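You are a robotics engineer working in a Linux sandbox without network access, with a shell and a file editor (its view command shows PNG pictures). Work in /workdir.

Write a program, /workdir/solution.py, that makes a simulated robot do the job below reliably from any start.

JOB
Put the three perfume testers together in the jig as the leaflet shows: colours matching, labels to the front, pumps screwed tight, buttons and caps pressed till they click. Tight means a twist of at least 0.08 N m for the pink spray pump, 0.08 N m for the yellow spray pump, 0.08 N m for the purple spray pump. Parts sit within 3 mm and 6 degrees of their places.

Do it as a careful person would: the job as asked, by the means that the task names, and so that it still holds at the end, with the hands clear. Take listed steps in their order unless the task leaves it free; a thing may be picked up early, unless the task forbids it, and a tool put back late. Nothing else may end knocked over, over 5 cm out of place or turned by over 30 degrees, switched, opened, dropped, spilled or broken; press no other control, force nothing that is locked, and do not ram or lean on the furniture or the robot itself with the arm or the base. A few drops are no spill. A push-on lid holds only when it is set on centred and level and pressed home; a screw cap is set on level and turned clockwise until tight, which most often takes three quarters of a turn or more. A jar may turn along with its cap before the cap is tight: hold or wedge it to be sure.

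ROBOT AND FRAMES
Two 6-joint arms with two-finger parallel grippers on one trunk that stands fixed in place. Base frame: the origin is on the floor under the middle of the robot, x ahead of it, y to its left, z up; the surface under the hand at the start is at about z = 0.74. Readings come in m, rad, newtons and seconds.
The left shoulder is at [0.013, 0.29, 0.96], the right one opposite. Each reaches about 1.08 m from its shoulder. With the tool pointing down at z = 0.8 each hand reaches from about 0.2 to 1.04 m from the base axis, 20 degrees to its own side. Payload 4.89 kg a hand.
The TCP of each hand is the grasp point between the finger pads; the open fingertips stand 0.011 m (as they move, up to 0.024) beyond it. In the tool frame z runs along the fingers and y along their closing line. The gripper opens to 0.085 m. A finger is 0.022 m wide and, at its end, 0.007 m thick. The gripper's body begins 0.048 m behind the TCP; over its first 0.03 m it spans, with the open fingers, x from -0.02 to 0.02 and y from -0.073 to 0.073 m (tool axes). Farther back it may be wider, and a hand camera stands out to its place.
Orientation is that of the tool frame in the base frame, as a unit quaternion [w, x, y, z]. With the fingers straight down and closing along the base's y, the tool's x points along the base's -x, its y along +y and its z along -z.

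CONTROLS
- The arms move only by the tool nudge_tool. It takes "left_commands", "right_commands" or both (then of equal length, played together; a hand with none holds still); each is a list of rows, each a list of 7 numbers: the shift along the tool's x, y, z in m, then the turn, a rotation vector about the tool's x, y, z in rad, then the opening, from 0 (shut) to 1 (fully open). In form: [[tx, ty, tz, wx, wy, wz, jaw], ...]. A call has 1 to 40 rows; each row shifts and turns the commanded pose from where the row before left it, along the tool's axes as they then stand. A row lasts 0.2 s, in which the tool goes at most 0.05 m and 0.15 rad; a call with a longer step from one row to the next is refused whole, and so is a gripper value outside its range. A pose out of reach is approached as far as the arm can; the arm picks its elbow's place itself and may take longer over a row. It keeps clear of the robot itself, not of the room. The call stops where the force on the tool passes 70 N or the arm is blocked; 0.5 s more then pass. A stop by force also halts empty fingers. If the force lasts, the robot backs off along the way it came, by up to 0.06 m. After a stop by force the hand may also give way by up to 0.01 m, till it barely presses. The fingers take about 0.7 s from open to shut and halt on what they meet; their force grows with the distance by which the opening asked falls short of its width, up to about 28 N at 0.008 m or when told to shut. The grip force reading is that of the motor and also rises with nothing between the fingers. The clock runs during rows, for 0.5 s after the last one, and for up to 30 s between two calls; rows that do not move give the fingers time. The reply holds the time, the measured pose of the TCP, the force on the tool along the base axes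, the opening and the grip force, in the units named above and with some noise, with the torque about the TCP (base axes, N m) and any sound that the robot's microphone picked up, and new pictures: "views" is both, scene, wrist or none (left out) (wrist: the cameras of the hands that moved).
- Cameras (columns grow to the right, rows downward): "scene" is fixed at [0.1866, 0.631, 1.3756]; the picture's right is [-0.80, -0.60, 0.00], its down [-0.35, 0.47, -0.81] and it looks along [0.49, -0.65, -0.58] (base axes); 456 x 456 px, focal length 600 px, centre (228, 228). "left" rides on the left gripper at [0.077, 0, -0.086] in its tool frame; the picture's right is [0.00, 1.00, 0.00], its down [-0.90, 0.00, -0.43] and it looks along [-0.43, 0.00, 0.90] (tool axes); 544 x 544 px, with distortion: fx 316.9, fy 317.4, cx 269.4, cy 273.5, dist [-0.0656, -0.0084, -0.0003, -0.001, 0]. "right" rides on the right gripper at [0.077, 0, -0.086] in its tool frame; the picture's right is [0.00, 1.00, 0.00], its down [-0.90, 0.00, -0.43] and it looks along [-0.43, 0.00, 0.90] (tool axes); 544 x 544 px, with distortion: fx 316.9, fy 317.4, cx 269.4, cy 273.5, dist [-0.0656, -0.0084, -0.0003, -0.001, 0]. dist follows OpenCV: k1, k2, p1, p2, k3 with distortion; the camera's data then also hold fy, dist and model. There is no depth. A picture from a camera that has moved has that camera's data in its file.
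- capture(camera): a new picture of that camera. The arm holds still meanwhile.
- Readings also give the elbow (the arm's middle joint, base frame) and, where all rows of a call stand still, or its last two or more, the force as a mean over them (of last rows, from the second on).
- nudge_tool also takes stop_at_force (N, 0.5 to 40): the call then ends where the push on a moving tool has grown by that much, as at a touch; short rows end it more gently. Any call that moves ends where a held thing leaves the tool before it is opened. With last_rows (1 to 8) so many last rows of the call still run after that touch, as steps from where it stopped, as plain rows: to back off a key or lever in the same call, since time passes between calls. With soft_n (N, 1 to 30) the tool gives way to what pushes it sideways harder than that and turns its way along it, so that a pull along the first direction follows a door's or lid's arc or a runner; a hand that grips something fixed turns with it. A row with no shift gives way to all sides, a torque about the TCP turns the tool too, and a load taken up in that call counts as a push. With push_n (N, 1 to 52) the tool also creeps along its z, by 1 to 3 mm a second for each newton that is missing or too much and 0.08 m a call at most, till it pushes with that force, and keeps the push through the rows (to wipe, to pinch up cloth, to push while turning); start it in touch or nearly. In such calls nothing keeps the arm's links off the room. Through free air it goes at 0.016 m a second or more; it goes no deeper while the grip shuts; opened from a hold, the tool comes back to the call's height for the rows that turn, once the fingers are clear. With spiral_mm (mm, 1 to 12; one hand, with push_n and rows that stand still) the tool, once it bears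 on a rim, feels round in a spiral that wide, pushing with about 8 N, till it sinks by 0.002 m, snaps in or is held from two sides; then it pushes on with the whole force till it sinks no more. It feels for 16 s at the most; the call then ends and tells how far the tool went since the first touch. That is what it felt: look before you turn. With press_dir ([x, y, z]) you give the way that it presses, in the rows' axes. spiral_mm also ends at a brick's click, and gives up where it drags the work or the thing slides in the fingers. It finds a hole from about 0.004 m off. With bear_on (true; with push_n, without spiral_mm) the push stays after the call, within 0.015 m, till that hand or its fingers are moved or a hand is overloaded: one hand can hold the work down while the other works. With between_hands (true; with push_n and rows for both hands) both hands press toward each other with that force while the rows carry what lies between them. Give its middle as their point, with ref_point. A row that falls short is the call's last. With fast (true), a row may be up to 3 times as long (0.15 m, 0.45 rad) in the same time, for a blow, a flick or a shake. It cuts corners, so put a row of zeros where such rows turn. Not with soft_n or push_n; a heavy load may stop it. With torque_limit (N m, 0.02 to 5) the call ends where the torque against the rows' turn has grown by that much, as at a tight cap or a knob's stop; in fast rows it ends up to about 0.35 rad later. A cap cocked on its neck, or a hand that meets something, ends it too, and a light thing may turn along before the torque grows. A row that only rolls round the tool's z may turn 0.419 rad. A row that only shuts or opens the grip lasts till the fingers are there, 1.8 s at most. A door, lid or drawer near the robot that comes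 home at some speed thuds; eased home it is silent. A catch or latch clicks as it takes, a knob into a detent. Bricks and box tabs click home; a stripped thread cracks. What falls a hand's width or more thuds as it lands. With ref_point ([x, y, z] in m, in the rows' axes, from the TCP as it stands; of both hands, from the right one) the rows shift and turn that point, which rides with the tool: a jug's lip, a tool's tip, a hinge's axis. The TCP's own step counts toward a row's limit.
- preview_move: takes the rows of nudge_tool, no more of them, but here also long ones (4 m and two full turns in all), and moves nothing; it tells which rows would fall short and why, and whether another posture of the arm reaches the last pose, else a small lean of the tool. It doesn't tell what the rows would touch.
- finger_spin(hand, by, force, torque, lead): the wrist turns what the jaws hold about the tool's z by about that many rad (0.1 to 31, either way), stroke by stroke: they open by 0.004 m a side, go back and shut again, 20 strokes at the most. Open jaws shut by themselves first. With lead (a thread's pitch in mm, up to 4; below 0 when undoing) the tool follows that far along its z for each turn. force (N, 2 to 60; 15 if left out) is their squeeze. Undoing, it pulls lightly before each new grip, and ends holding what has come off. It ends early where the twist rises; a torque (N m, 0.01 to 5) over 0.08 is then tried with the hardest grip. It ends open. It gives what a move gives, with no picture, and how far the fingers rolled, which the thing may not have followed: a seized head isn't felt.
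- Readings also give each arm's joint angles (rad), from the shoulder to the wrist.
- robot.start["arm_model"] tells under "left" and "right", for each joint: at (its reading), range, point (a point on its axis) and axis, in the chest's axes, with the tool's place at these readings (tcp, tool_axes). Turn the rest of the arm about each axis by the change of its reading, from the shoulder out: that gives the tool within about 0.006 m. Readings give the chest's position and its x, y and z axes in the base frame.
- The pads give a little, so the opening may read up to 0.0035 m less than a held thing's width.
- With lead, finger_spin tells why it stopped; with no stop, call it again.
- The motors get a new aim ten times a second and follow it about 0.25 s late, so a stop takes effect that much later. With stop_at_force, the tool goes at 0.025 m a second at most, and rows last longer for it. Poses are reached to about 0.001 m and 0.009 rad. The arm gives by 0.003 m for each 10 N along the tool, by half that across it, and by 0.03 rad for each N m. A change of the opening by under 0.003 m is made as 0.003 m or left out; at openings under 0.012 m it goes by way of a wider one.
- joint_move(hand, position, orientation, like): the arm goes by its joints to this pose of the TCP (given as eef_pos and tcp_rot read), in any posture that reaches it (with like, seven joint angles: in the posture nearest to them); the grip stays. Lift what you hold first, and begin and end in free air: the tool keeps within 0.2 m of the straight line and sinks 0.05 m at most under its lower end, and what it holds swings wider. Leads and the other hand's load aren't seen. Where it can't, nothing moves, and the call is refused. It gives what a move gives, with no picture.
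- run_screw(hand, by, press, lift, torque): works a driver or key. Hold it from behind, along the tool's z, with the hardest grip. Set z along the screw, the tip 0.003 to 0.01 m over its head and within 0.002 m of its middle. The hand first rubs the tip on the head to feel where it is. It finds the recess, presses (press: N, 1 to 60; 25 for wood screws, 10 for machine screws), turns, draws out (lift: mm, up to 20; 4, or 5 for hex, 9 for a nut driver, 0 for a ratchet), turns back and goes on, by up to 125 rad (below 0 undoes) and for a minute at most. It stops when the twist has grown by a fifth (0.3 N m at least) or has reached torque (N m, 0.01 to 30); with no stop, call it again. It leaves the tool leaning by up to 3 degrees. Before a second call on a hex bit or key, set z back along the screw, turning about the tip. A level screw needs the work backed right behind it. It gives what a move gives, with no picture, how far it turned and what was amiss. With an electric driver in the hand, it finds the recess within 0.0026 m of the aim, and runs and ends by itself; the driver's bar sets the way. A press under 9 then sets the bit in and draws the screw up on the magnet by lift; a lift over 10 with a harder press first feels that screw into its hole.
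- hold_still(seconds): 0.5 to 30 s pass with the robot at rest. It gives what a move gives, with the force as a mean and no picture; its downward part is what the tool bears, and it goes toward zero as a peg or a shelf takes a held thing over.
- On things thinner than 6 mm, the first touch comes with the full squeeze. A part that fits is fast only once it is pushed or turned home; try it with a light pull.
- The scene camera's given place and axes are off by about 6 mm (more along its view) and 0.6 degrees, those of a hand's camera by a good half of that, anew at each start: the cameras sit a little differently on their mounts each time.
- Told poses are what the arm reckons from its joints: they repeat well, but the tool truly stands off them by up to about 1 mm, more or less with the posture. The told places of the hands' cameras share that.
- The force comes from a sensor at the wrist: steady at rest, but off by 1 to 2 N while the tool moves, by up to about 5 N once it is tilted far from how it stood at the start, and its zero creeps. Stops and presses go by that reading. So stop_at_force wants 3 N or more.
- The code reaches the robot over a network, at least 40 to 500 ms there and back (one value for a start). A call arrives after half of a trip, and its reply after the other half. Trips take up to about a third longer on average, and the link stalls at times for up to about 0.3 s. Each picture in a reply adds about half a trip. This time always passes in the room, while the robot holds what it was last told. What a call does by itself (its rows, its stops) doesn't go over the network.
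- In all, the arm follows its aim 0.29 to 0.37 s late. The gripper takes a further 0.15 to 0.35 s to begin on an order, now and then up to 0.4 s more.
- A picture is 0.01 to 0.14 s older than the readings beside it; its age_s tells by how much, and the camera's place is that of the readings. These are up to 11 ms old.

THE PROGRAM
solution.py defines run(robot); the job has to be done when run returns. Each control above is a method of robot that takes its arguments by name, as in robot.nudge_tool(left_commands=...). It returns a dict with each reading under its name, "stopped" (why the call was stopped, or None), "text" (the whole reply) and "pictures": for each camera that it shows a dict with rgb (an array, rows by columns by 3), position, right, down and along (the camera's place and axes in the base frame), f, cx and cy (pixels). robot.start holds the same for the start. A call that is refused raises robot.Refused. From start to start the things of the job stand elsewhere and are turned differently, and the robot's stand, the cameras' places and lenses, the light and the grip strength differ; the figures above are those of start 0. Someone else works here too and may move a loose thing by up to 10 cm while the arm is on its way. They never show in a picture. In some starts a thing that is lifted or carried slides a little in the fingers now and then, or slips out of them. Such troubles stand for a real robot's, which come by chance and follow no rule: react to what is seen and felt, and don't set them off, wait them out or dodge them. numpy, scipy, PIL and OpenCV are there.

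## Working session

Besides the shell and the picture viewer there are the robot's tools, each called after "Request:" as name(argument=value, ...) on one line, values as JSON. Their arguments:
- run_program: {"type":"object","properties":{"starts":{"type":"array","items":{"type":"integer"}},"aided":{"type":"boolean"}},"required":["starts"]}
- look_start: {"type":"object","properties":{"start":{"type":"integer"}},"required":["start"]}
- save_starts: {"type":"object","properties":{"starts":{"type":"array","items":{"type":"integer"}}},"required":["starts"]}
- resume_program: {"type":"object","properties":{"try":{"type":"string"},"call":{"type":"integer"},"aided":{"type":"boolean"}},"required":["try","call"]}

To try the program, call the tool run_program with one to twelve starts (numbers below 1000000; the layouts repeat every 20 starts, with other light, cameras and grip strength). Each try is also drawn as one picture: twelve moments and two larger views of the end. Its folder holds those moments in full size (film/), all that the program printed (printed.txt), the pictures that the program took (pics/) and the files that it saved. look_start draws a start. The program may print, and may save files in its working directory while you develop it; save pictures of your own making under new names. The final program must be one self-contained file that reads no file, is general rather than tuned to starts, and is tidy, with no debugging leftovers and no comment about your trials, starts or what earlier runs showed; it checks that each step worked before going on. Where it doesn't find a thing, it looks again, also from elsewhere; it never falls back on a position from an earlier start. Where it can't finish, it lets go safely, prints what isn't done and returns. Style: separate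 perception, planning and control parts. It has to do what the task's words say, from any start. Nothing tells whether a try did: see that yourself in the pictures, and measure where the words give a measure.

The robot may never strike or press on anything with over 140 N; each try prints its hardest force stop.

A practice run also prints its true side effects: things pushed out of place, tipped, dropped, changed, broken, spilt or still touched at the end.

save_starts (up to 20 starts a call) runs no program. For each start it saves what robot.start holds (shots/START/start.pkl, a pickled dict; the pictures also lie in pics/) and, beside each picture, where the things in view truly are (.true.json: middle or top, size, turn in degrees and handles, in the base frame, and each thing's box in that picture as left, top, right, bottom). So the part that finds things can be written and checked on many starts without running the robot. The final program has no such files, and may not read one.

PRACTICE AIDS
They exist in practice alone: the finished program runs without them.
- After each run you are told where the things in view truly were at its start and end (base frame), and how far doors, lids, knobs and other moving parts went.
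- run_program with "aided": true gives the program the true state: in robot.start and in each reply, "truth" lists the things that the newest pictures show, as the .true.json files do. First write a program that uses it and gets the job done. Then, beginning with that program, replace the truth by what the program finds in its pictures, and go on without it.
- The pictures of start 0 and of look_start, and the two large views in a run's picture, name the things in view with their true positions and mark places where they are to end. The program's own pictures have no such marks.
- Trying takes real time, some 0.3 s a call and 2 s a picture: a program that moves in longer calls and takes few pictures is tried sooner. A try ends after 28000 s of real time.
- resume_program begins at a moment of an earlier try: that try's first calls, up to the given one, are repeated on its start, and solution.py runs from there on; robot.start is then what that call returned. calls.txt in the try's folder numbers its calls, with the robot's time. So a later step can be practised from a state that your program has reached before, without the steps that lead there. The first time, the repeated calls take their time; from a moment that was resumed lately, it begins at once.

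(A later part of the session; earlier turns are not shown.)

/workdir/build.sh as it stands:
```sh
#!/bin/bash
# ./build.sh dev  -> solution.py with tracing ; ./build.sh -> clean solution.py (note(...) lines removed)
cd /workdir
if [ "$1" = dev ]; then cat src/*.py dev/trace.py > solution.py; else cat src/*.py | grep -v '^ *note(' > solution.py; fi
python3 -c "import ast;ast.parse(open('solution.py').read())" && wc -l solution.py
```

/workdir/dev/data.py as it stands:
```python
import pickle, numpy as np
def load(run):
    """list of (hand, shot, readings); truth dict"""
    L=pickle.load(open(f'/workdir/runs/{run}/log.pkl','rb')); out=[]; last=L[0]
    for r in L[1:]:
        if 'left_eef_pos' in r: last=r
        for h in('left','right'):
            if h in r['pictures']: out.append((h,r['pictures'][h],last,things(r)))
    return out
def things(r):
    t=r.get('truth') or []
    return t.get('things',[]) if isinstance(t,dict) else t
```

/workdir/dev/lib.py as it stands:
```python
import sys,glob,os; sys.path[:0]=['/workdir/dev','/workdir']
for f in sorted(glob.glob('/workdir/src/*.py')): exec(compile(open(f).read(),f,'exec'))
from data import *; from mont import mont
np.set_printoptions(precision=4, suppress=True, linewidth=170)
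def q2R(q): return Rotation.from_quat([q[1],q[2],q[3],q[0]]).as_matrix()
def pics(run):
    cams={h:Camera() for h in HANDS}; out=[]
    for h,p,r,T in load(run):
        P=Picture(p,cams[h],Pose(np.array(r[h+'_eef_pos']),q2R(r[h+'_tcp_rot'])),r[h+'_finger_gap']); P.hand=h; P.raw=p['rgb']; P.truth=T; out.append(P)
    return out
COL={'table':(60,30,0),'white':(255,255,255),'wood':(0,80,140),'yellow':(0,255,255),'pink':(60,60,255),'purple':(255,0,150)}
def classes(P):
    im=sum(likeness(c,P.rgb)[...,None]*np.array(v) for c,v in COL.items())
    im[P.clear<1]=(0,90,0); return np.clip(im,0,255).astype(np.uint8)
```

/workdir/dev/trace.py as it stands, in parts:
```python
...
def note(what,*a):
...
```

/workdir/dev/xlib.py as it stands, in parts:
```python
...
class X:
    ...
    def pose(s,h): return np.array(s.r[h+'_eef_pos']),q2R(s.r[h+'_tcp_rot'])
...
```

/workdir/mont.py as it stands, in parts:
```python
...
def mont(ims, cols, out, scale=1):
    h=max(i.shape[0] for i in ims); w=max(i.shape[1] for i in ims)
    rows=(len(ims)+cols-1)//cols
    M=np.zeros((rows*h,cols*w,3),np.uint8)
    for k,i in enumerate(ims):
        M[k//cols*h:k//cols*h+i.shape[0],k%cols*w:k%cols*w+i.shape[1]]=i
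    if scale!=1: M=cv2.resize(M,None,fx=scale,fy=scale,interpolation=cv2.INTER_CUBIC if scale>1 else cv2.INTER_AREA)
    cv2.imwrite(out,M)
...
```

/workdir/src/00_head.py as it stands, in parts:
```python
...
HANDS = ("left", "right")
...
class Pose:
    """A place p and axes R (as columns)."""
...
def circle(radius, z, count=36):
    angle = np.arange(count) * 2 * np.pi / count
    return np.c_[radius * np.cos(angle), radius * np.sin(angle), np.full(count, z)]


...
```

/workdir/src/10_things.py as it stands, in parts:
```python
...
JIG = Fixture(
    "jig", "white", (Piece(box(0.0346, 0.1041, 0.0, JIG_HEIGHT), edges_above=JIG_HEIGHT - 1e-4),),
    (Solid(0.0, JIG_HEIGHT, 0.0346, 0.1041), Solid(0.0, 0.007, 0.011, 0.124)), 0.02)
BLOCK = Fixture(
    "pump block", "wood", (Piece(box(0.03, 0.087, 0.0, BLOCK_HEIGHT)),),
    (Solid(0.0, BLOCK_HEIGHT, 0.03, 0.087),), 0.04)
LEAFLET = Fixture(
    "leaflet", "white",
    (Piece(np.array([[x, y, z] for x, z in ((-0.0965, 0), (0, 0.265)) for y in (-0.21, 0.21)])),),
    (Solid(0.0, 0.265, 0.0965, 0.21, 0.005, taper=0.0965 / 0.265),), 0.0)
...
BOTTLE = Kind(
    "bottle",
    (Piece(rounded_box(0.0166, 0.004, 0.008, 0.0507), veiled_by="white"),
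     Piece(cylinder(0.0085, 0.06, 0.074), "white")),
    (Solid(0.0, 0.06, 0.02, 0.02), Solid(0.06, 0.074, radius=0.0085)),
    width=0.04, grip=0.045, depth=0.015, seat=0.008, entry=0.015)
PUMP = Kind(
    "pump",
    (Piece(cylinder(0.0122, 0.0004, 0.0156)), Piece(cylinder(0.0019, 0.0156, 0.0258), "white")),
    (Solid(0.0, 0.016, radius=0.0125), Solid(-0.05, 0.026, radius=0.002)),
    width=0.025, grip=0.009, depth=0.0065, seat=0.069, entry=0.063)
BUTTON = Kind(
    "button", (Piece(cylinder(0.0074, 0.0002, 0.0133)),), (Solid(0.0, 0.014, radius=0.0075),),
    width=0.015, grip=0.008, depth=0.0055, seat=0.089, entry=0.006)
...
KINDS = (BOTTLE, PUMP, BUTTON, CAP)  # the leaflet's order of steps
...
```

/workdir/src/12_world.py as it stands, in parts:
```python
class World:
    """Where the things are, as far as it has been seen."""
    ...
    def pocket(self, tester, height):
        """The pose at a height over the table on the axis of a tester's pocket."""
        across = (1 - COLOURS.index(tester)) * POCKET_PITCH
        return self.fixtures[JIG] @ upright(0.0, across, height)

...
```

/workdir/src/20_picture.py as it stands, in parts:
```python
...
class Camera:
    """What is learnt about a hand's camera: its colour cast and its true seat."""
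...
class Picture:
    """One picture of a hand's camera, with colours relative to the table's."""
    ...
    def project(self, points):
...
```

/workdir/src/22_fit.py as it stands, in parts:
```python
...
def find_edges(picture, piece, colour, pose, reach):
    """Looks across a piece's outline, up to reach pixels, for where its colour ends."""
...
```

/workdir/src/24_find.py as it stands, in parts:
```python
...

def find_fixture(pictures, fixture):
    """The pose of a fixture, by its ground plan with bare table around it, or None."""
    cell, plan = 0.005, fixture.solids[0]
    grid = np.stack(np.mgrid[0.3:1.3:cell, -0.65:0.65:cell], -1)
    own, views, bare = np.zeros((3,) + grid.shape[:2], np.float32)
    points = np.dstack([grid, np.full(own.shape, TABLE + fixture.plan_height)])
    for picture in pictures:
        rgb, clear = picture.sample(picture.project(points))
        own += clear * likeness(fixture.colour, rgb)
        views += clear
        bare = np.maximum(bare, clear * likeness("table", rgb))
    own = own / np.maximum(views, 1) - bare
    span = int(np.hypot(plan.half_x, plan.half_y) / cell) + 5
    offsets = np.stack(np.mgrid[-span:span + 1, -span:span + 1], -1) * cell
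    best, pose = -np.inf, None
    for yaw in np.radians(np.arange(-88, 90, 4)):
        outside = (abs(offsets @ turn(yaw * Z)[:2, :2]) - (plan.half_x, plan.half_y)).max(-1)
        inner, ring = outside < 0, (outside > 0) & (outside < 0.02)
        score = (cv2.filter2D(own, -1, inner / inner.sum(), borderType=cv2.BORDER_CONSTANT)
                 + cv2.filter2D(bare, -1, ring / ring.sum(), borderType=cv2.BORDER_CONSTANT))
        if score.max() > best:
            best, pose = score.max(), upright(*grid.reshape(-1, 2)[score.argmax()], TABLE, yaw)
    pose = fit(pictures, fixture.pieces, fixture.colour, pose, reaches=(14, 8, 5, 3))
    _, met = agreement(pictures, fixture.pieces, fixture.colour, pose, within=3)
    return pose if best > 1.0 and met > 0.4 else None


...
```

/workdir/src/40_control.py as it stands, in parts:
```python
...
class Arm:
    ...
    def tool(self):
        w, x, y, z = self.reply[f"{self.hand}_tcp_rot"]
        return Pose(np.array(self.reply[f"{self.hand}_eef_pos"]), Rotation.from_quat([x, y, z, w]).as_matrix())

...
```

```bash
cd /workdir
cut -c1-200 runs/010_start0/out.txt | head -150
```

```text
[47 88s] jig [0.6497 0.0001 0.74  ] -0.0006
[47 88s] pump block [ 0.7912 -0.2762  0.74  ] 0.1589
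[47 88s] leaflet [ 0.9789 -0.096   0.74  ] 0.0326
[47 88s] seat left [4.354  0.4905 2.5815] [ 0.4406 -4.2661  0.6584]
[47 88s] seat right [ 1.0698 -0.904  -0.6201] [0.8912 2.6444 9.3088]
[47 88s]    bottle of the pink tester [0.569 0.193 0.74 ] err [-0.2 -0.1  0. ] tilt 0/0 dyaw 91
[47 88s]    bottle of the yellow tester [0.794 0.074 0.74 ] err [ 0.2 -0.3  0. ] tilt 0/0 dyaw -1
[47 88s]    bottle of the purple tester [0.736 0.217 0.74 ] err [ 0.2 -0.3  0. ] tilt 0/0 dyaw 90
[47 88s]    pump of the pink tester [ 0.79  -0.273  0.802] err [ 0.6 -0.2  0. ] tilt 0/0
[47 88s]    pump of the yellow tester [ 0.798 -0.331  0.802] err [0.2 0.4 0. ] tilt 0/0
[47 88s]    pump of the purple tester None no truth
[47 88s]    button of the pink tester [ 0.538 -0.098  0.74 ] err [0.3 0.1 0. ] tilt 0/0
[47 88s]    button of the yellow tester [ 0.674 -0.193  0.74 ] err [-0.3 -0.2  0. ] tilt 0/0
[47 88s]    button of the purple tester [ 0.513 -0.271  0.74 ] err [ 0.2 -0.1  0. ] tilt 0/0
[47 88s]    cap of the pink tester [0.573 0.303 0.74 ] err [-0.1 -0.3  0.5] tilt 0/0
[47 88s]    cap of the yellow tester [0.644 0.381 0.756] err [ 0.7 -0.6  0.5] tilt 90/90 dyaw 0
[47 88s]    cap of the purple tester [0.649 0.203 0.756] err [-0.6  0.1  0.5] tilt 90/90 dyaw 179
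[49 95s] grasp pink bottle left [ 0.5688  0.1929  0.792  -0.2494  0.    ] 0.06 None
[51 97s] hover pink bottle err [ 0.3 -0.3  0. ] tilt 0/0 dyaw 0
[53 98s] hover pink bottle err [ 0.  -0.5  0. ] tilt 0/0 dyaw -0
[57 103s] last pink bottle err [ 0.4 -0.6  0. ] tilt 0/0 dyaw -0
[59 105s] shut pink bottle [[ 0.3 -0.  52. ] -0.1 err [ 0.1 -0.2  0. ] tilt 0/0 dyaw -0]
[61 107s] held pink bottle [[ 0.3 -0.  52. ] -0.1 err [-0.3 -0.2 -0.1] tilt 0/1 dyaw -0] [[-0.5 -0.6 52.4] -0.2 err [ 0.4 -1.  -0.5] tilt 1/1 dyaw -0]
[63 109s] held pink bottle [[ 0.3 -0.  52. ] -0.1 err [-0.3  0.1  0.1] tilt 0/0 dyaw -1] [[-0.4 -0.3 52.4] -0.2 err [ 0.4 -0.2 -0.3] tilt 0/0 dyaw -1]
[65 112s] touch pink bottle 0.0 None
[68 115s] done pink bottle err [-0.2  0.1  0. ] tilt 0/0 dyaw -0
[68 115s] grasp yellow bottle left [ 0.7942  0.0737  0.792  -1.5284  0.    ] 0.06 None
[70 119s] hover yellow bottle err [-0.5 -0.5  0. ] tilt 0/0 dyaw 0
[73 121s] hover yellow bottle err [-0.3 -0.4  0. ] tilt 0/0 dyaw 1
[77 126s] last yellow bottle err [-0.5 -0.5  0. ] tilt 0/0 dyaw 1
[79 128s] shut yellow bottle [[ 0.1 -0.1 52.3] -0.0 err [ 0.2 -0.5 -0. ] tilt 0/0 dyaw -0]
[81 130s] held yellow bottle [[ 0.1 -0.1 52.3] -0.0 err [0.3 0.1 0.7] tilt 0/0 dyaw -0] [[-1.  -1.1 52.8] 0.2 err [-0.6 -0.9  0.2] tilt 0/0 dyaw -0]
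[83 132s] held yellow bottle [[ 0.1 -0.1 52.3] -0.0 err [-0.4 -0.4  0.6] tilt 0/0 dyaw 0] [[-1.5 -1.  53.1] 0.4 err [-1.3 -1.6 -0.2] tilt 1/0 dyaw 0]
[86 137s] touch yellow bottle 0.0003 None
[89 140s] done yellow bottle err [-0.3  0.1  0. ] tilt 0/0 dyaw -0
[89 140s] grasp purple bottle left [0.7362 0.2167 0.792  0.4186 0.    ] 0.06 None
[91 145s] hover purple bottle err [ 0.6 -0.4  0. ] tilt 0/0 dyaw -1
[93 146s] hover purple bottle err [ 0.7 -0.5  0. ] tilt 0/0 dyaw -0
[99 152s] last purple bottle err [ 1.1 -0.5  0. ] tilt 0/0 dyaw -1
[101 154s] shut purple bottle [[ 0.1 -0.2 52.2] -0.2 err [-0.4 -0.5  0. ] tilt 0/0 dyaw -0]
[103 156s] held purple bottle [[ 0.1 -0.2 52.2] -0.2 err [-0.5 -0.4  0.1] tilt 1/0 dyaw -0] [[-1.3 -0.3 52.8] 0.0 err [ 0.8 -0.  -0.5] tilt 0/0 dyaw -0]
[105 160s] held purple bottle [[ 0.1 -0.2 52.2] -0.2 err [ 0.4 -0.6 -0.1] tilt 0/0 dyaw -0] [[-1.7 -0.1 52.8] 0.2 err [ 0.4  1.  -0.7] tilt 0/0 dyaw -0]
[107 163s] touch purple bottle 0.0001 None
[110 166s] done purple bottle err [-0.3  0.1  0. ] tilt 0/0 dyaw -0
[110 166s] grasp pink pump right [ 0.7896 -0.2732  0.8285  0.2241  0.    ] 0.045 None
[113 176s] hover pink pump err [ 1.1 -0.4  0. ] tilt 0/0
[117 179s] hover pink pump err [ 0.9 -0.6  0. ] tilt 0/0
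[121 183s] last pink pump err [ 1.2 -0.   0. ] tilt 0/0
[123 186s] shut pink pump [[-0.3 -0.  26.8] 0.1 err [0.9 0.4 0. ] tilt 0/0]
[125 187s] held pink pump [[-0.3 -0.  26.8] 0.1 err [ 1.   0.2 -0.2] tilt 0/0] [[-0.4 -0.1 26.7] 0.5 err [ 1.2  0.1 -0.1] tilt 0/0]
[127 191s] held pink pump [[-0.3 -0.  26.8] 0.1 err [ 0.6  1.  -0.2] tilt 0/0] [[-0.3 -0.7 27. ] 0.4 err [ 1.   0.5 -0.4] tilt 1/0]
[127 191s] sight pink pump [ 0.0008  0.0002 -0.061 ]
[131 198s] touch pink pump 0.0036 None
[134 260s]    ! finger_spin ['stopped: the twist at the wrist rose to the torque asked for']
[134 260s] spin pink pump 12.531 the twist at the wrist rose to the torque asked for [-0.0011  0.0001 -0.0026]
[136 262s] done pink pump err [ 0.6  0.3 -0. ] tilt 0/0
[136 262s] grasp yellow pump right [ 0.7982 -0.3306  0.8285  0.0155  0.    ] 0.045 None
[138 266s] hover yellow pump err [0.7 0.3 0. ] tilt 0/0
[140 267s] hover yellow pump err [0.6 0.2 0. ] tilt 0/0
[144 272s] last yellow pump err [0.5 0.3 0. ] tilt 0/0
[146 274s] shut yellow pump [[-0.2  0.  27.2] 0.3 err [0.6 0.1 0. ] tilt 0/0]
[148 276s] held yellow pump [[-0.2  0.  27.2] 0.3 err [ 0.2  0.2 -0.4] tilt 0/0] [[-0.5 -0.4 27.2] -0.1 err [ 0.5 -0.2 -0.4] tilt 0/0]
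[150 279s] held yellow pump [[-0.2  0.  27.2] 0.3 err [ 0.7  1.  -0.5] tilt 0/0] [[-0.3 -0.2 27.8] -0.5 err [ 0.7  0.8 -1.1] tilt 1/0]
[150 279s] sight yellow pump [-0.      0.0005 -0.061 ]
[154 286s] touch yellow pump 0.0039 None
[158 349s]    ! finger_spin ['stopped: the twist at the wrist rose to the torque asked for']
[158 349s] spin yellow pump 12.706 the twist at the wrist rose to the torque asked for [ 0.0005 -0.0004 -0.003 ]
[160 351s] done yellow pump err [-0.3  0.6 -0. ] tilt 0/0
[178 381s] grasp purple pump right [ 0.7813 -0.2159  0.8285 -0.0322  0.    ] 0.045 None
[180 384s] hover purple pump err [ 0.5 -0.1  0. ] tilt 0/0
[182 385s] hover purple pump err [ 0.8 -0.   0. ] tilt 0/0
[186 390s] last purple pump err [ 0.2 -0.2  0. ] tilt 0/0
[188 392s] shut purple pump [[-0.3  0.  26.4] -0.1 err [ 0.8 -0.2  0. ] tilt 0/0]
[190 394s] held purple pump [[-0.3  0.  26.4] -0.1 err [1.3 0.1 0.2] tilt 0/0] [[-0.   0.1 26.6] -0.5 err [ 0.9  0.1 -0. ] tilt 0/0]
[192 396s] held purple pump [[-0.3  0.  26.4] -0.1 err [ 0.4  0.7 -0.7] tilt 0/0] [[-0.3 -0.2 26.6] -0.8 err [ 0.3  0.5 -0.9] tilt 1/0]
[192 396s] sight purple pump [ 0.0006  0.0003 -0.061 ]
[194 401s] touch purple pump 0.004 None
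[197 463s]    ! finger_spin ['stopped: the twist at the wrist rose to the torque asked for']
[197 463s] spin purple pump 12.444 the twist at the wrist rose to the torque asked for [-0.0004 -0.0001 -0.0032]
[199 465s] done purple pump err [ 0.3  0.3 -0. ] tilt 0/0
[199 465s] grasp pink button right [ 0.5383 -0.0979  0.7665  0.2382  0.    ] 0.035 None
[201 468s] hover pink button err [0.8 0.1 0. ] tilt 0/0
[203 469s] hover pink button err [1.  0.1 0. ] tilt 0/0
[207 474s] last pink button err [1.4 0.2 0. ] tilt 0/0
[209 475s] shut pink button [[ 0.1 -0.  26.7] 0.2 err [ 0.   0.9 -0. ] tilt 0/0]
[211 477s] held pink button [[ 0.1 -0.  26.7] 0.2 err [ 0.7  0.1 -0. ] tilt 0/0] [[-0.2 -0.5 27.3] 0.6 err [ 1.1 -0.3 -0.6] tilt 0/0]
[213 479s] held pink button [[ 0.1 -0.  26.7] 0.2 err [0.8 0.5 0.3] tilt 0/0] [[-0.1 -0.6 27.1] 0.4 err [ 1.3  0.1 -0.1] tilt 0/0]
[213 479s] sight pink button None
[218 485s] touch pink button -0.0001 snap
[221 488s] done pink button err [-0.2  0.1  0. ] tilt 0/0
[221 488s] grasp yellow button right [ 0.6737 -0.1932  0.7665  0.275   0.    ] 0.035 None
[223 491s] hover yellow button err [ 0.7 -0.2  0. ] tilt 0/0
[225 492s] hover yellow button err [ 0.5 -0.   0. ] tilt 0/0
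[229 497s] last yellow button err [1.  0.1 0. ] tilt 0/0
[231 498s] shut yellow button [[-0.2  0.  25.9] 0.5 err [0.6 0.8 0. ] tilt 0/0]
[233 500s] held yellow button [[-0.2  0.  25.9] 0.5 err [ 0.5  0.6 -0.3] tilt 0/0] [[-0.8 -0.7 26.2] 0.8 err [ 1.2  0.  -0.6] tilt 1/0]
[235 503s] held yellow button [[-0.2  0.  25.9] 0.5 err [0.7 0.5 0.1] tilt 0/0] [[-0.7 -0.7 26. ] 0.7 err [ 1.5  0.1 -0.1] tilt 0/0]
[235 503s] sight yellow button [ 0.0009 -0.0002 -0.02  ]
[240 508s] touch yellow button 0.0039 snap
[243 511s] done yellow button err [ 0.6 -0.2  0. ] tilt 0/0
[243 511s] grasp purple button right [ 0.5132 -0.2711  0.7665  0.0208  0.    ] 0.035 None
[245 515s] hover purple button err [ 0.9 -0.3  0. ] tilt 0/0
[247 516s] hover purple button err [ 1.  -0.4  0. ] tilt 0/0
[251 521s] last purple button err [ 1.3 -0.2  0. ] tilt 0/0
[253 522s] shut purple button [[ 0.5 -0.  27.1] -0.3 err [ 1.   0.1 -0. ] tilt 0/0]
[255 524s] held purple button [[ 0.5 -0.  27.1] -0.3 err [1.4 0.1 0.3] tilt 0/0] [[ 0.4 -0.4 27.2] -0.1 err [ 1.5 -0.3  0.2] tilt 0/0]
[257 527s] held purple button [[ 0.5 -0.  27.1] -0.3 err [1.2 0.5 0.2] tilt 0/0] [[ 0.8 -0.4 27.3] -0.3 err [ 1. -0. -0.] tilt 0/0]
[257 527s] sight purple button None
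[263 533s] touch purple button 0.0001 snap
[266 536s] done purple button err [-0.3  0.1  0. ] tilt 0/0
[266 536s] grasp pink cap left [ 0.5729  0.3027  0.7769 -0.0855  0.    ] 0.053 None
[269 544s] hover pink cap err [ 0.4 -0.5  0.5] tilt 0/0
[271 545s] hover pink cap err [ 0.4 -0.5  0.5] tilt 0/0
[275 549s] last pink cap err [ 0.8 -0.4  0.5] tilt 0/0
[277 552s] shut pink cap [[-0.6  0.1 37.3] 0.2 err [ 0.4  0.3 -0.5] tilt 0/0]
[279 553s] held pink cap [[-0.6  0.1 37.3] 0.2 err [ 0.7  0.  -0.2] tilt 0/0] [[-0.1 -0.5 36.9] 1.2 err [-0.1 -0.5  0.2] tilt 1/0]
[281 556s] held pink cap [[-0.6  0.1 37.3] 0.2 err [ 0.2  0.3 -0.1] tilt 0/0] [[-0.2 -0.7 37.3] -0.5 err [-0.2 -0.5 -0.1] tilt 1/0]
[281 556s] sight pink cap [-0.0004 -0.0011  0.02  ]
[283 559s] touch pink cap 0.0153 None
[286 562s] held pink cap [[-0.6  0.1 37.3] 0.2 err [0.7 0.3 0.4] tilt 0/0] [[-0.1 -0.4 37.4] -0.6 err [ 0.4 -0.2  0.3] tilt 1/0]
[286 562s] sight pink cap [-0.0006 -0.0008  0.02  ]
[288 566s] touch pink cap 0.015 None
[291 569s] held pink cap [[-0.6  0.1 37.3] 0.2 err [0.4 0.2 0.8] tilt 1/0] [[ 0.1 -0.5 37.3] -0.3 err [-0.2 -0.3  0.8] tilt 1/0]
[291 569s] sight pink cap [-0.0005 -0.001   0.02  ]
[293 572s] touch pink cap 0.0142 None
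[294 574s] >> cap of the pink tester: it would not go in
[296 576s] held pink cap [[-0.6  0.1 37.3] 0.2 err [ 0.8 -0.   0.2] tilt 0/0] [[-0.5 -0.8 36.9] 1.1 err [ 0.  -0.6  0.6] tilt 1/0]
[299 582s] grasp pink cap left [ 0.5199  0.0599  0.7769 -0.5108  0.    ] 0.053 None
[301 583s] hover pink cap err [ 0.5 -0.5  0.5] tilt 0/0
[303 584s] hover pink cap err [ 0.3 -0.3  0.5] tilt 0/0
[307 589s] last pink cap err [ 0.8 -0.8  0.5] tilt 0/0
[309 591s] shut pink cap [[-0.3  0.1 36.1] 0.1 err [ 0.2 -0.4 -0.5] tilt 0/0]
[311 593s] held pink cap [[-0.3  0.1 36.1] 0.1 err [ 0.4 -0.4 -0.2] tilt 0/0] [[-0.5 -0.6 35.2] 0.9 err [ 0.  -1.   0.7] tilt 1/0]
[313 595s] held pink cap [[-0.3  0.1 36.1] 0.1 err [ 0.5 -0.4  0.2] tilt 1/1] [[-0.1 -0.4 35.4] 0.1 err [ 0.1 -0.9  0.9] tilt 1/1]
[313 595s] sight pink cap [-0.0006 -0.001   0.02  ]
[315 599s] touch pink cap 0.0013 None
[316 600s] push pink cap 0.0001 snap
[319 603s] done pink cap err [-0.8 -1.  -0.5] tilt 0/0
[323 616s] relief yellow cap [np.float64(0.124483573436737), np.float64(0.6864536261558533)]
[323 616s] grasp yellow cap left [0.6485 0.376  0.7685 2.3797 0.79  ] 0.053 None
[325 623s] hover yellow cap err [-1.5  2.3  0.5] tilt 90/90 dyaw 179
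[327 624s] hover yellow cap err [-1.1  2.1  0.5] tilt 90/90 dyaw 180
[331 628s] last yellow cap err [-0.9  1.7  0.5] tilt 90/90 dyaw 180
[333 630s] shut yellow cap [[16.  -0.1 32.6] -44.5 err [-2.   2.2 -0.5] tilt 90/90 dyaw -88]
[335 632s] held yellow cap [[16.  -0.1 32.6] -44.5 err [-1.9  2.2 -0.4] tilt 90/90 dyaw -88] [[15.6 -0.3 33. ] -42.5 err [-1.8  2.3 -0.3] tilt 88/90 dyaw -88]
[337 638s] held yellow cap [[16.  -0.1 32.6] -44.5 err [-0.   0.6  2.4] tilt 0/1] [[16.6 -0.5 34.7] -41.5 err [-0.   0.2  0.5] tilt 3/1]
[337 638s] sight yellow cap [-0.0005 -0.0004  0.02  ]
[339 642s] touch yellow cap 0.0036 None
[342 645s] held yellow cap [[16.  -0.1 32.6] -44.5 err [-0.   0.3  2. ] tilt 0/1] [[16.6 -0.4 34.5] -41.6 err [-0.1  0.1  0.2] tilt 3/1]
[342 645s] sight yellow cap [-0.0007 -0.0002  0.02  ]
```

```bash
cd /workdir; cut -c1-200 runs/010_start1/out.txt | sed -n '1,5p;26,36p'; cut -c1-250 runs/010_start3/out.txt | tail -32
```

```text
[47 92s] jig [ 0.7    -0.0493  0.74  ] -0.0
[47 92s] pump block [ 0.7872 -0.3086  0.74  ] 0.183
[47 92s] leaflet [ 0.9911 -0.0327  0.74  ] -0.0728
[47 92s] seat left [-1.2111 -1.483  -0.6646] [-3.9505 -1.4608  5.6701]
[47 92s] seat right [ 0.1723 -0.7768 -2.6105] [-1.5159 -5.1384 -0.4124]
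[66 120s] done pink bottle err [-0.   0.7  0. ] tilt 0/0 dyaw -0
[72 135s] grasp yellow bottle left [ 0.6882  0.4302  0.792  -0.7185  0.    ] 0.06 None
[74 140s] hover yellow bottle err [0.5 0.6 0. ] tilt 0/0 dyaw -0
[76 141s] hover yellow bottle err [0.5 0.7 0. ] tilt 0/0 dyaw 0
[80 146s] last yellow bottle None
[85 155s] >> bottle of the yellow tester: it is not between the fingers
[91 168s] grasp yellow bottle left [ 0.6881  0.43    0.792  -0.7751  0.    ] 0.06 None
[93 173s] hover yellow bottle err [0.6 0.7 0. ] tilt 0/0 dyaw 0
[95 174s] hover yellow bottle err [0.5 0.9 0. ] tilt 0/0 dyaw -0
[99 179s] last yellow bottle None
[104 188s] >> bottle of the yellow tester: it is not between the fingers
[129 260s] last pink pump err [11.6 57.5  0. ] tilt 0/0
[131 263s] shut pink pump [[ 0.   0.  26.9] -0.1 err [11.4 57.8 -0. ] tilt 0/0]
[133 265s] held pink pump [[ 0.   0.  26.9] -0.1 err [11.4 57.7 69. ] tilt 1/0] [[ 0.9  0.3 26.2] -0.4 err [10.4 57.7 69.7] tilt 1/0]
[135 269s] held pink pump [[ 0.   0.  26.9] -0.1 err [-76.4 332.4 109.6] tilt 0/0] None
[135 269s] sight pink pump [-0.0005  0.0004 -0.061 ]
[139 277s] touch pink pump -0.0003 None
[142 346s] spin pink pump 18.5 None [-0.0008 -0.0005 -0.0002]
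[143 410s] spin pink pump 34.208 None [-0.0009  0.0002  0.0011]
[144 474s] spin pink pump 49.916 None [-0.0006  0.0008  0.0008]
[144 474s] >> pump of the pink tester: it did not come tight
[144 474s] grasp pink pump left [0.6002 0.1704 0.8355 0.0006 0.    ] 0.045 None
[147 483s] hover pink pump None
[151 490s] >> pump of the pink tester: it is no longer where it was
[151 490s] grasp pink pump right [ 0.6799 -0.1604  0.8285  0.4638  0.    ] 0.045 None
[154 499s] hover pink pump err [0.6 0.7 0. ] tilt 0/0
[156 501s] hover pink pump err [0.7 0.4 0. ] tilt 0/0
[160 507s] last pink pump err [0.8 0.7 0. ] tilt 0/0
[162 509s] shut pink pump [[ 0.1 -0.  26.8] 0.2 err [-0.3  0.4  0. ] tilt 0/0]
[164 511s] held pink pump [[ 0.1 -0.  26.8] 0.2 err [ 0.5  0.3 -0.4] tilt 0/0] [[-0.2 -0.2 26.6] 0.6 err [ 0.9  0.3 -0.2] tilt 1/0]
[166 515s] held pink pump [[ 0.1 -0.  26.8] 0.2 err [-0.3  0.5  0.1] tilt 0/0] [[-0.1 -0.3 26.6] 1.1 err [0.1 0.6 0.3] tilt 1/0]
[166 515s] sight pink pump None
[169 520s] touch pink pump 0.0656 None
[172 523s] held pink pump [[ 0.1 -0.  26.8] 0.2 err [ 0.3 -0.2 -0. ] tilt 0/0] [[-0.  -0.  26.7] 1.0 err [ 0.4 -0.   0.1] tilt 1/0]
[172 523s] sight pink pump None
[174 526s] touch pink pump 0.0743 None
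[177 529s] held pink pump [[ 0.1 -0.  26.8] 0.2 err [ 1.1  0.4 -1.8] tilt 1/3] [[-0.  -0.2 25.5] -0.5 err [ 1.2  0.2 -0.5] tilt 1/3]
[177 529s] sight pink pump None
[179 532s] touch pink pump 0.0639 None
[180 534s] >> pump of the pink tester: it would not go in
[180 534s] >> Stopping: there is no place to set it down
[180 534s] >> Not done: pump of the pink tester, pump of the yellow tester, pump of the purple tester, button of the pink tester, button of the yellow tester, button of the purple tester, cap of the pink tester, cap of the yellow tester, cap of the p
[180 534s] cpu 7
```

```bash
cd /workdir; cat >> dev/lib.py <<'E'
class Trace:
    def __init__(s,run):
        s.run=run; d=pickle.load(open(f'/workdir/runs/{run}/trace.pkl','rb')); s.log={e['n']:e for e in d['log']}; s.notes=d['notes']
        s.cams={h:Camera() for h in HANDS}; s.fix={}
        for n in s.notes:
            if n[1]=='survey':
                s.survey_n=n[0]; s.fix={f:Pose(*n[2][f.name]) for f in (JIG,BLOCK,LEAFLET) if f.name in n[2]}
                for h,(p,R,t) in n[3].items(): c=s.cams[h]; c.seat=Pose(p,R); c.table_tint=t; c.calibrated=True
        s.shots=[n for n,e in s.log.items() if e['call']=='capture']
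    def pic(s,n):
        e=s.log[n]; h=e['args']['camera']; m=n
        while 'left_eef_pos' not in s.log[m]['reply']: m-=1
        r=s.log[m]['reply']; shot=dict(e['reply']['pictures'][h])
        f=f'/workdir/runs/{s.run}/pics/{n:03d}_{h}.png'
        shot['rgb']=cv2.imread(f)[...,::-1].copy()
        P=Picture(shot,s.cams[h],Pose(np.array(r[h+'_eef_pos']),q2R(r[h+'_tcp_rot'])),r[h+'_finger_gap']); P.hand=h; P.raw=shot['rgb']; P.truth=things(e['reply']); P.n=n
        return P
    def world(s):
        W=World(); W.fixtures=dict(s.fix); return W
KIND={k.name:k for k in KINDS}
def crop(P,pieces,col,pose,S=60,z=3,cls=False,txt=''):
    c=P.project(pose(pieces[0].vertices.mean(0))); im=cv2.getRectSubPix(classes(P) if cls else P.raw[...,::-1].copy(),(2*S+1,2*S+1),(float(c[0]),float(c[1])))
    im=cv2.resize(im,None,fx=z,fy=z,interpolation=cv2.INTER_CUBIC)
    for pc in pieces:
        e=find_edges(P,pc,col,pose,3)
        for u,s,f,o in zip(P.project(e.points),e.seen,e.found,e.offsets):
            cv2.circle(im,tuple(int(round(x)) for x in (u-c+S+.5)*z-.5),1,(0,255,0) if f and abs(o)<1.5 else (0,0,255) if s else (255,0,0),-1)
    cv2.putText(im,str(txt),(3,14),0,.5,(255,255,255))
    return im
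E
python3 - <<'E'
exec(open('dev/lib.py').read())
ims=[]
T=Trace('010_start1'); n=[x for x in T.notes if x[0]==80][0]
P=T.pic(80)
for c in(0,1): ims.append(crop(P,BOTTLE.pieces,'yellow',Pose(*n[4]),90,2,c))
T=Trace('010_start0'); W=T.world()
for k,col in((213,'pink'),(235,'yellow'),(257,'purple')):
    for c in(0,1): ims.append(crop(T.pic(k),PUMP.pieces,col,W.pocket(col,PUMP.seat),60,3,c))
for k,col in((281,'pink'),(337,'yellow')):
    for c in(0,1): ims.append(crop(T.pic(k),BUTTON.pieces,'white',W.pocket(col,BUTTON.seat),60,3,c))
for k in (63,105):
    n=[x for x in T.notes if x[0]==k][0]; P=T.pic(k)
    for c in(0,1): ims.append(crop(P,BOTTLE.pieces,n[3],P.tool@Pose(*n[5][0]),90,2,c))
mont(ims,4,'v/m.png')
E
```

```text
[ WARN:0@0.212] global loadsave.cpp:275 findDecoder imread_('/workdir/runs/010_start1/pics/080_left.png'): can't open/read file: check file path/integrity
Traceback (most recent call last):
  File "<stdin>", line 4, in <module>
  File "<string>", line 29, in pic
TypeError: 'NoneType' object is not subscriptable
```

View /workdir/v/m.png

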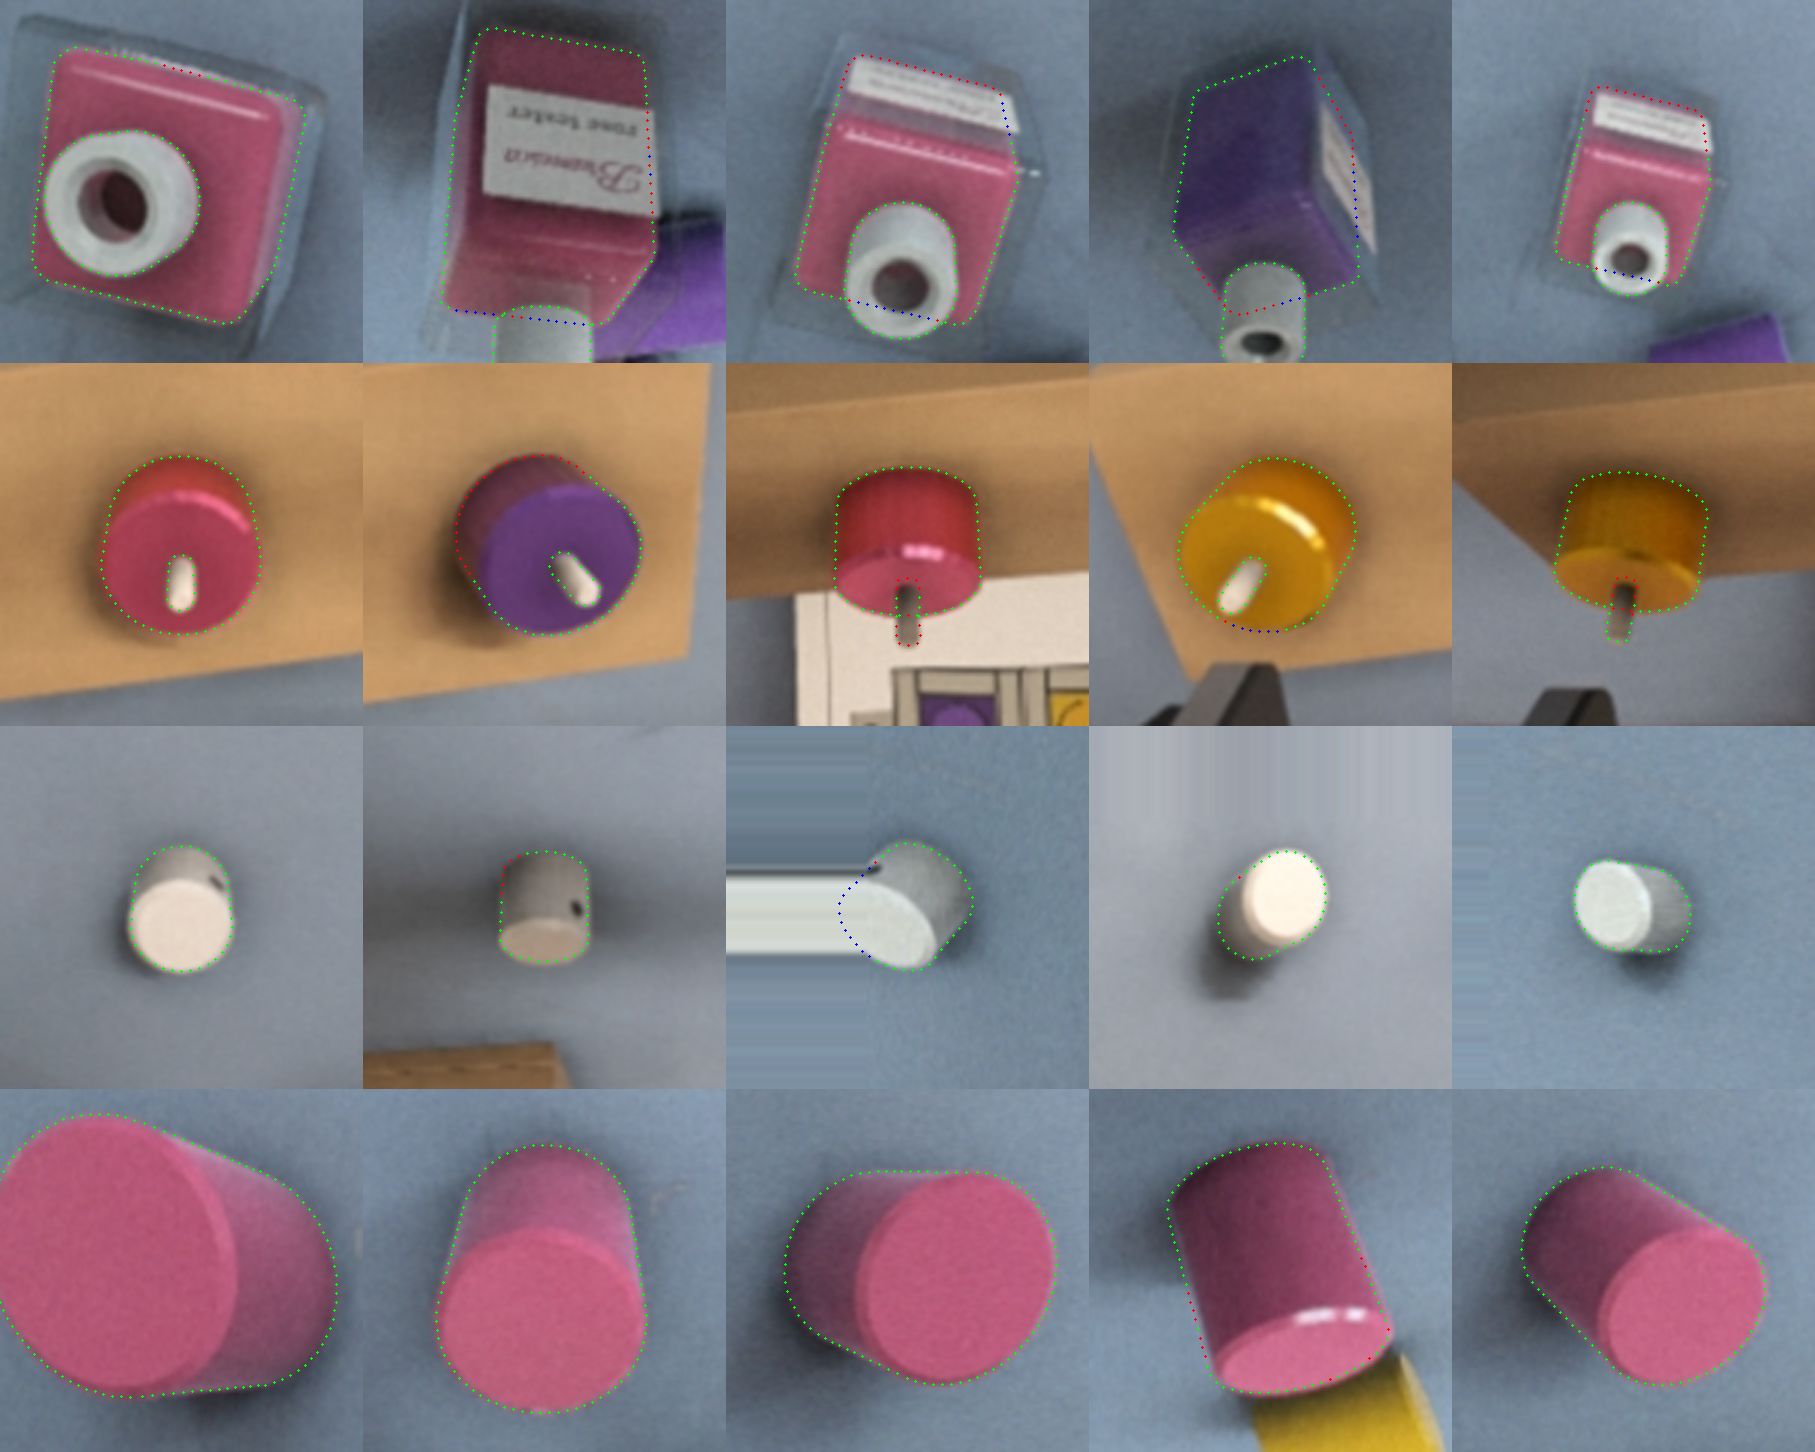

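```bash
cd /workdir; ls runs/010_start1/pics/*.png | wc -l; ls runs/010_start1/pics | grep png | tr '\n' ' ' | cut -c1-900; echo; grep -c capture runs/010_start1/calls.txt; grep capture runs/010_start1/calls.txt | head -30 | cut -d' ' -f1 | tr '\n' ' '
```

```text
94
000_left.png 000_right.png 000_scene.png 006_left.png 008_left.png 011_left.png 013_left.png 017_right.png 019_right.png 022_right.png 024_right.png 027_right.png 029_right.png 032_right.png 034_right.png 038_right.png 041_right.png 045_left.png 047_left.png 050_left.png 052_left.png 056_left.png 059_left.png 062_left.png 064_left.png 069_left.png 071_left.png 073_left.png 076_left.png 082_left.png 085_left.png 087_left.png 090_left.png 092_left.png 094_left.png 099_left.png 103_left.png 105_left.png 107_left.png 110_left.png 112_left.png 115_left.png 117_left.png 121_left.png 125_left.png 127_left.png 129_left.png 132_left.png 134_left.png 137_left.png 139_left.png 143_left.png 146_left.png 149_left.png 151_left.png 153_left.png 156_left.png 158_left.png 160_left.png 164_left.png 168_left.png 170_left.png 172_left.png 175_left.png 177_left.png 179_left.png 181_left.png 186_left.png 189_

91
5 7 9 11 14 16 18 20 22 24 26 28 31 33 36 38 40 42 45 47 49 51 55 57 59 61 66 68 70 72 
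```

```bash
cd /workdir; python3 - <<'E'
s=open('dev/lib.py').read()
s=s.replace("        s.shots=[n for n,e in s.log.items() if e['call']=='capture']\n","        s.shots=[n for n,e in s.log.items() if e['call']=='capture']\n        fs=sorted((f for f in glob.glob(f'/workdir/runs/{run}/pics/*.png') if '/000_' not in f),key=lambda f:int(os.path.basename(f).split('_')[0])); s.files=dict(zip(s.shots,fs))\n")
s=s.replace("        f=f'/workdir/runs/{s.run}/pics/{n:03d}_{h}.png'\n","        f=s.files[n]\n")
open('dev/lib.py','w').write(s)
E
cat > dev/t_a.py <<'E'
exec(open('dev/lib.py').read())
ims=[]
T=Trace('010_start1'); n=[x for x in T.notes if x[0]==80][0]
P=T.pic(80)
for c in(0,1): ims.append(crop(P,BOTTLE.pieces,'yellow',Pose(*n[4]),90,2,c))
T=Trace('010_start0'); W=T.world()
for k,col in((213,'pink'),(235,'yellow'),(257,'purple')):
    for c in(0,1): ims.append(crop(T.pic(k),PUMP.pieces,col,W.pocket(col,PUMP.seat),60,3,c))
for k,col in((281,'pink'),(337,'yellow')):
    for c in(0,1): ims.append(crop(T.pic(k),BUTTON.pieces,'white',W.pocket(col,BUTTON.seat),60,3,c))
for k in (63,105):
    n=[x for x in T.notes if x[0]==k][0]; P=T.pic(k)
    for c in(0,1): ims.append(crop(P,BOTTLE.pieces,n[3],P.tool@Pose(*n[5][0]),90,2,c))
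mont(ims,4,'v/m.png')
E
python3 dev/t_a.py
```

```text
(no output)
```

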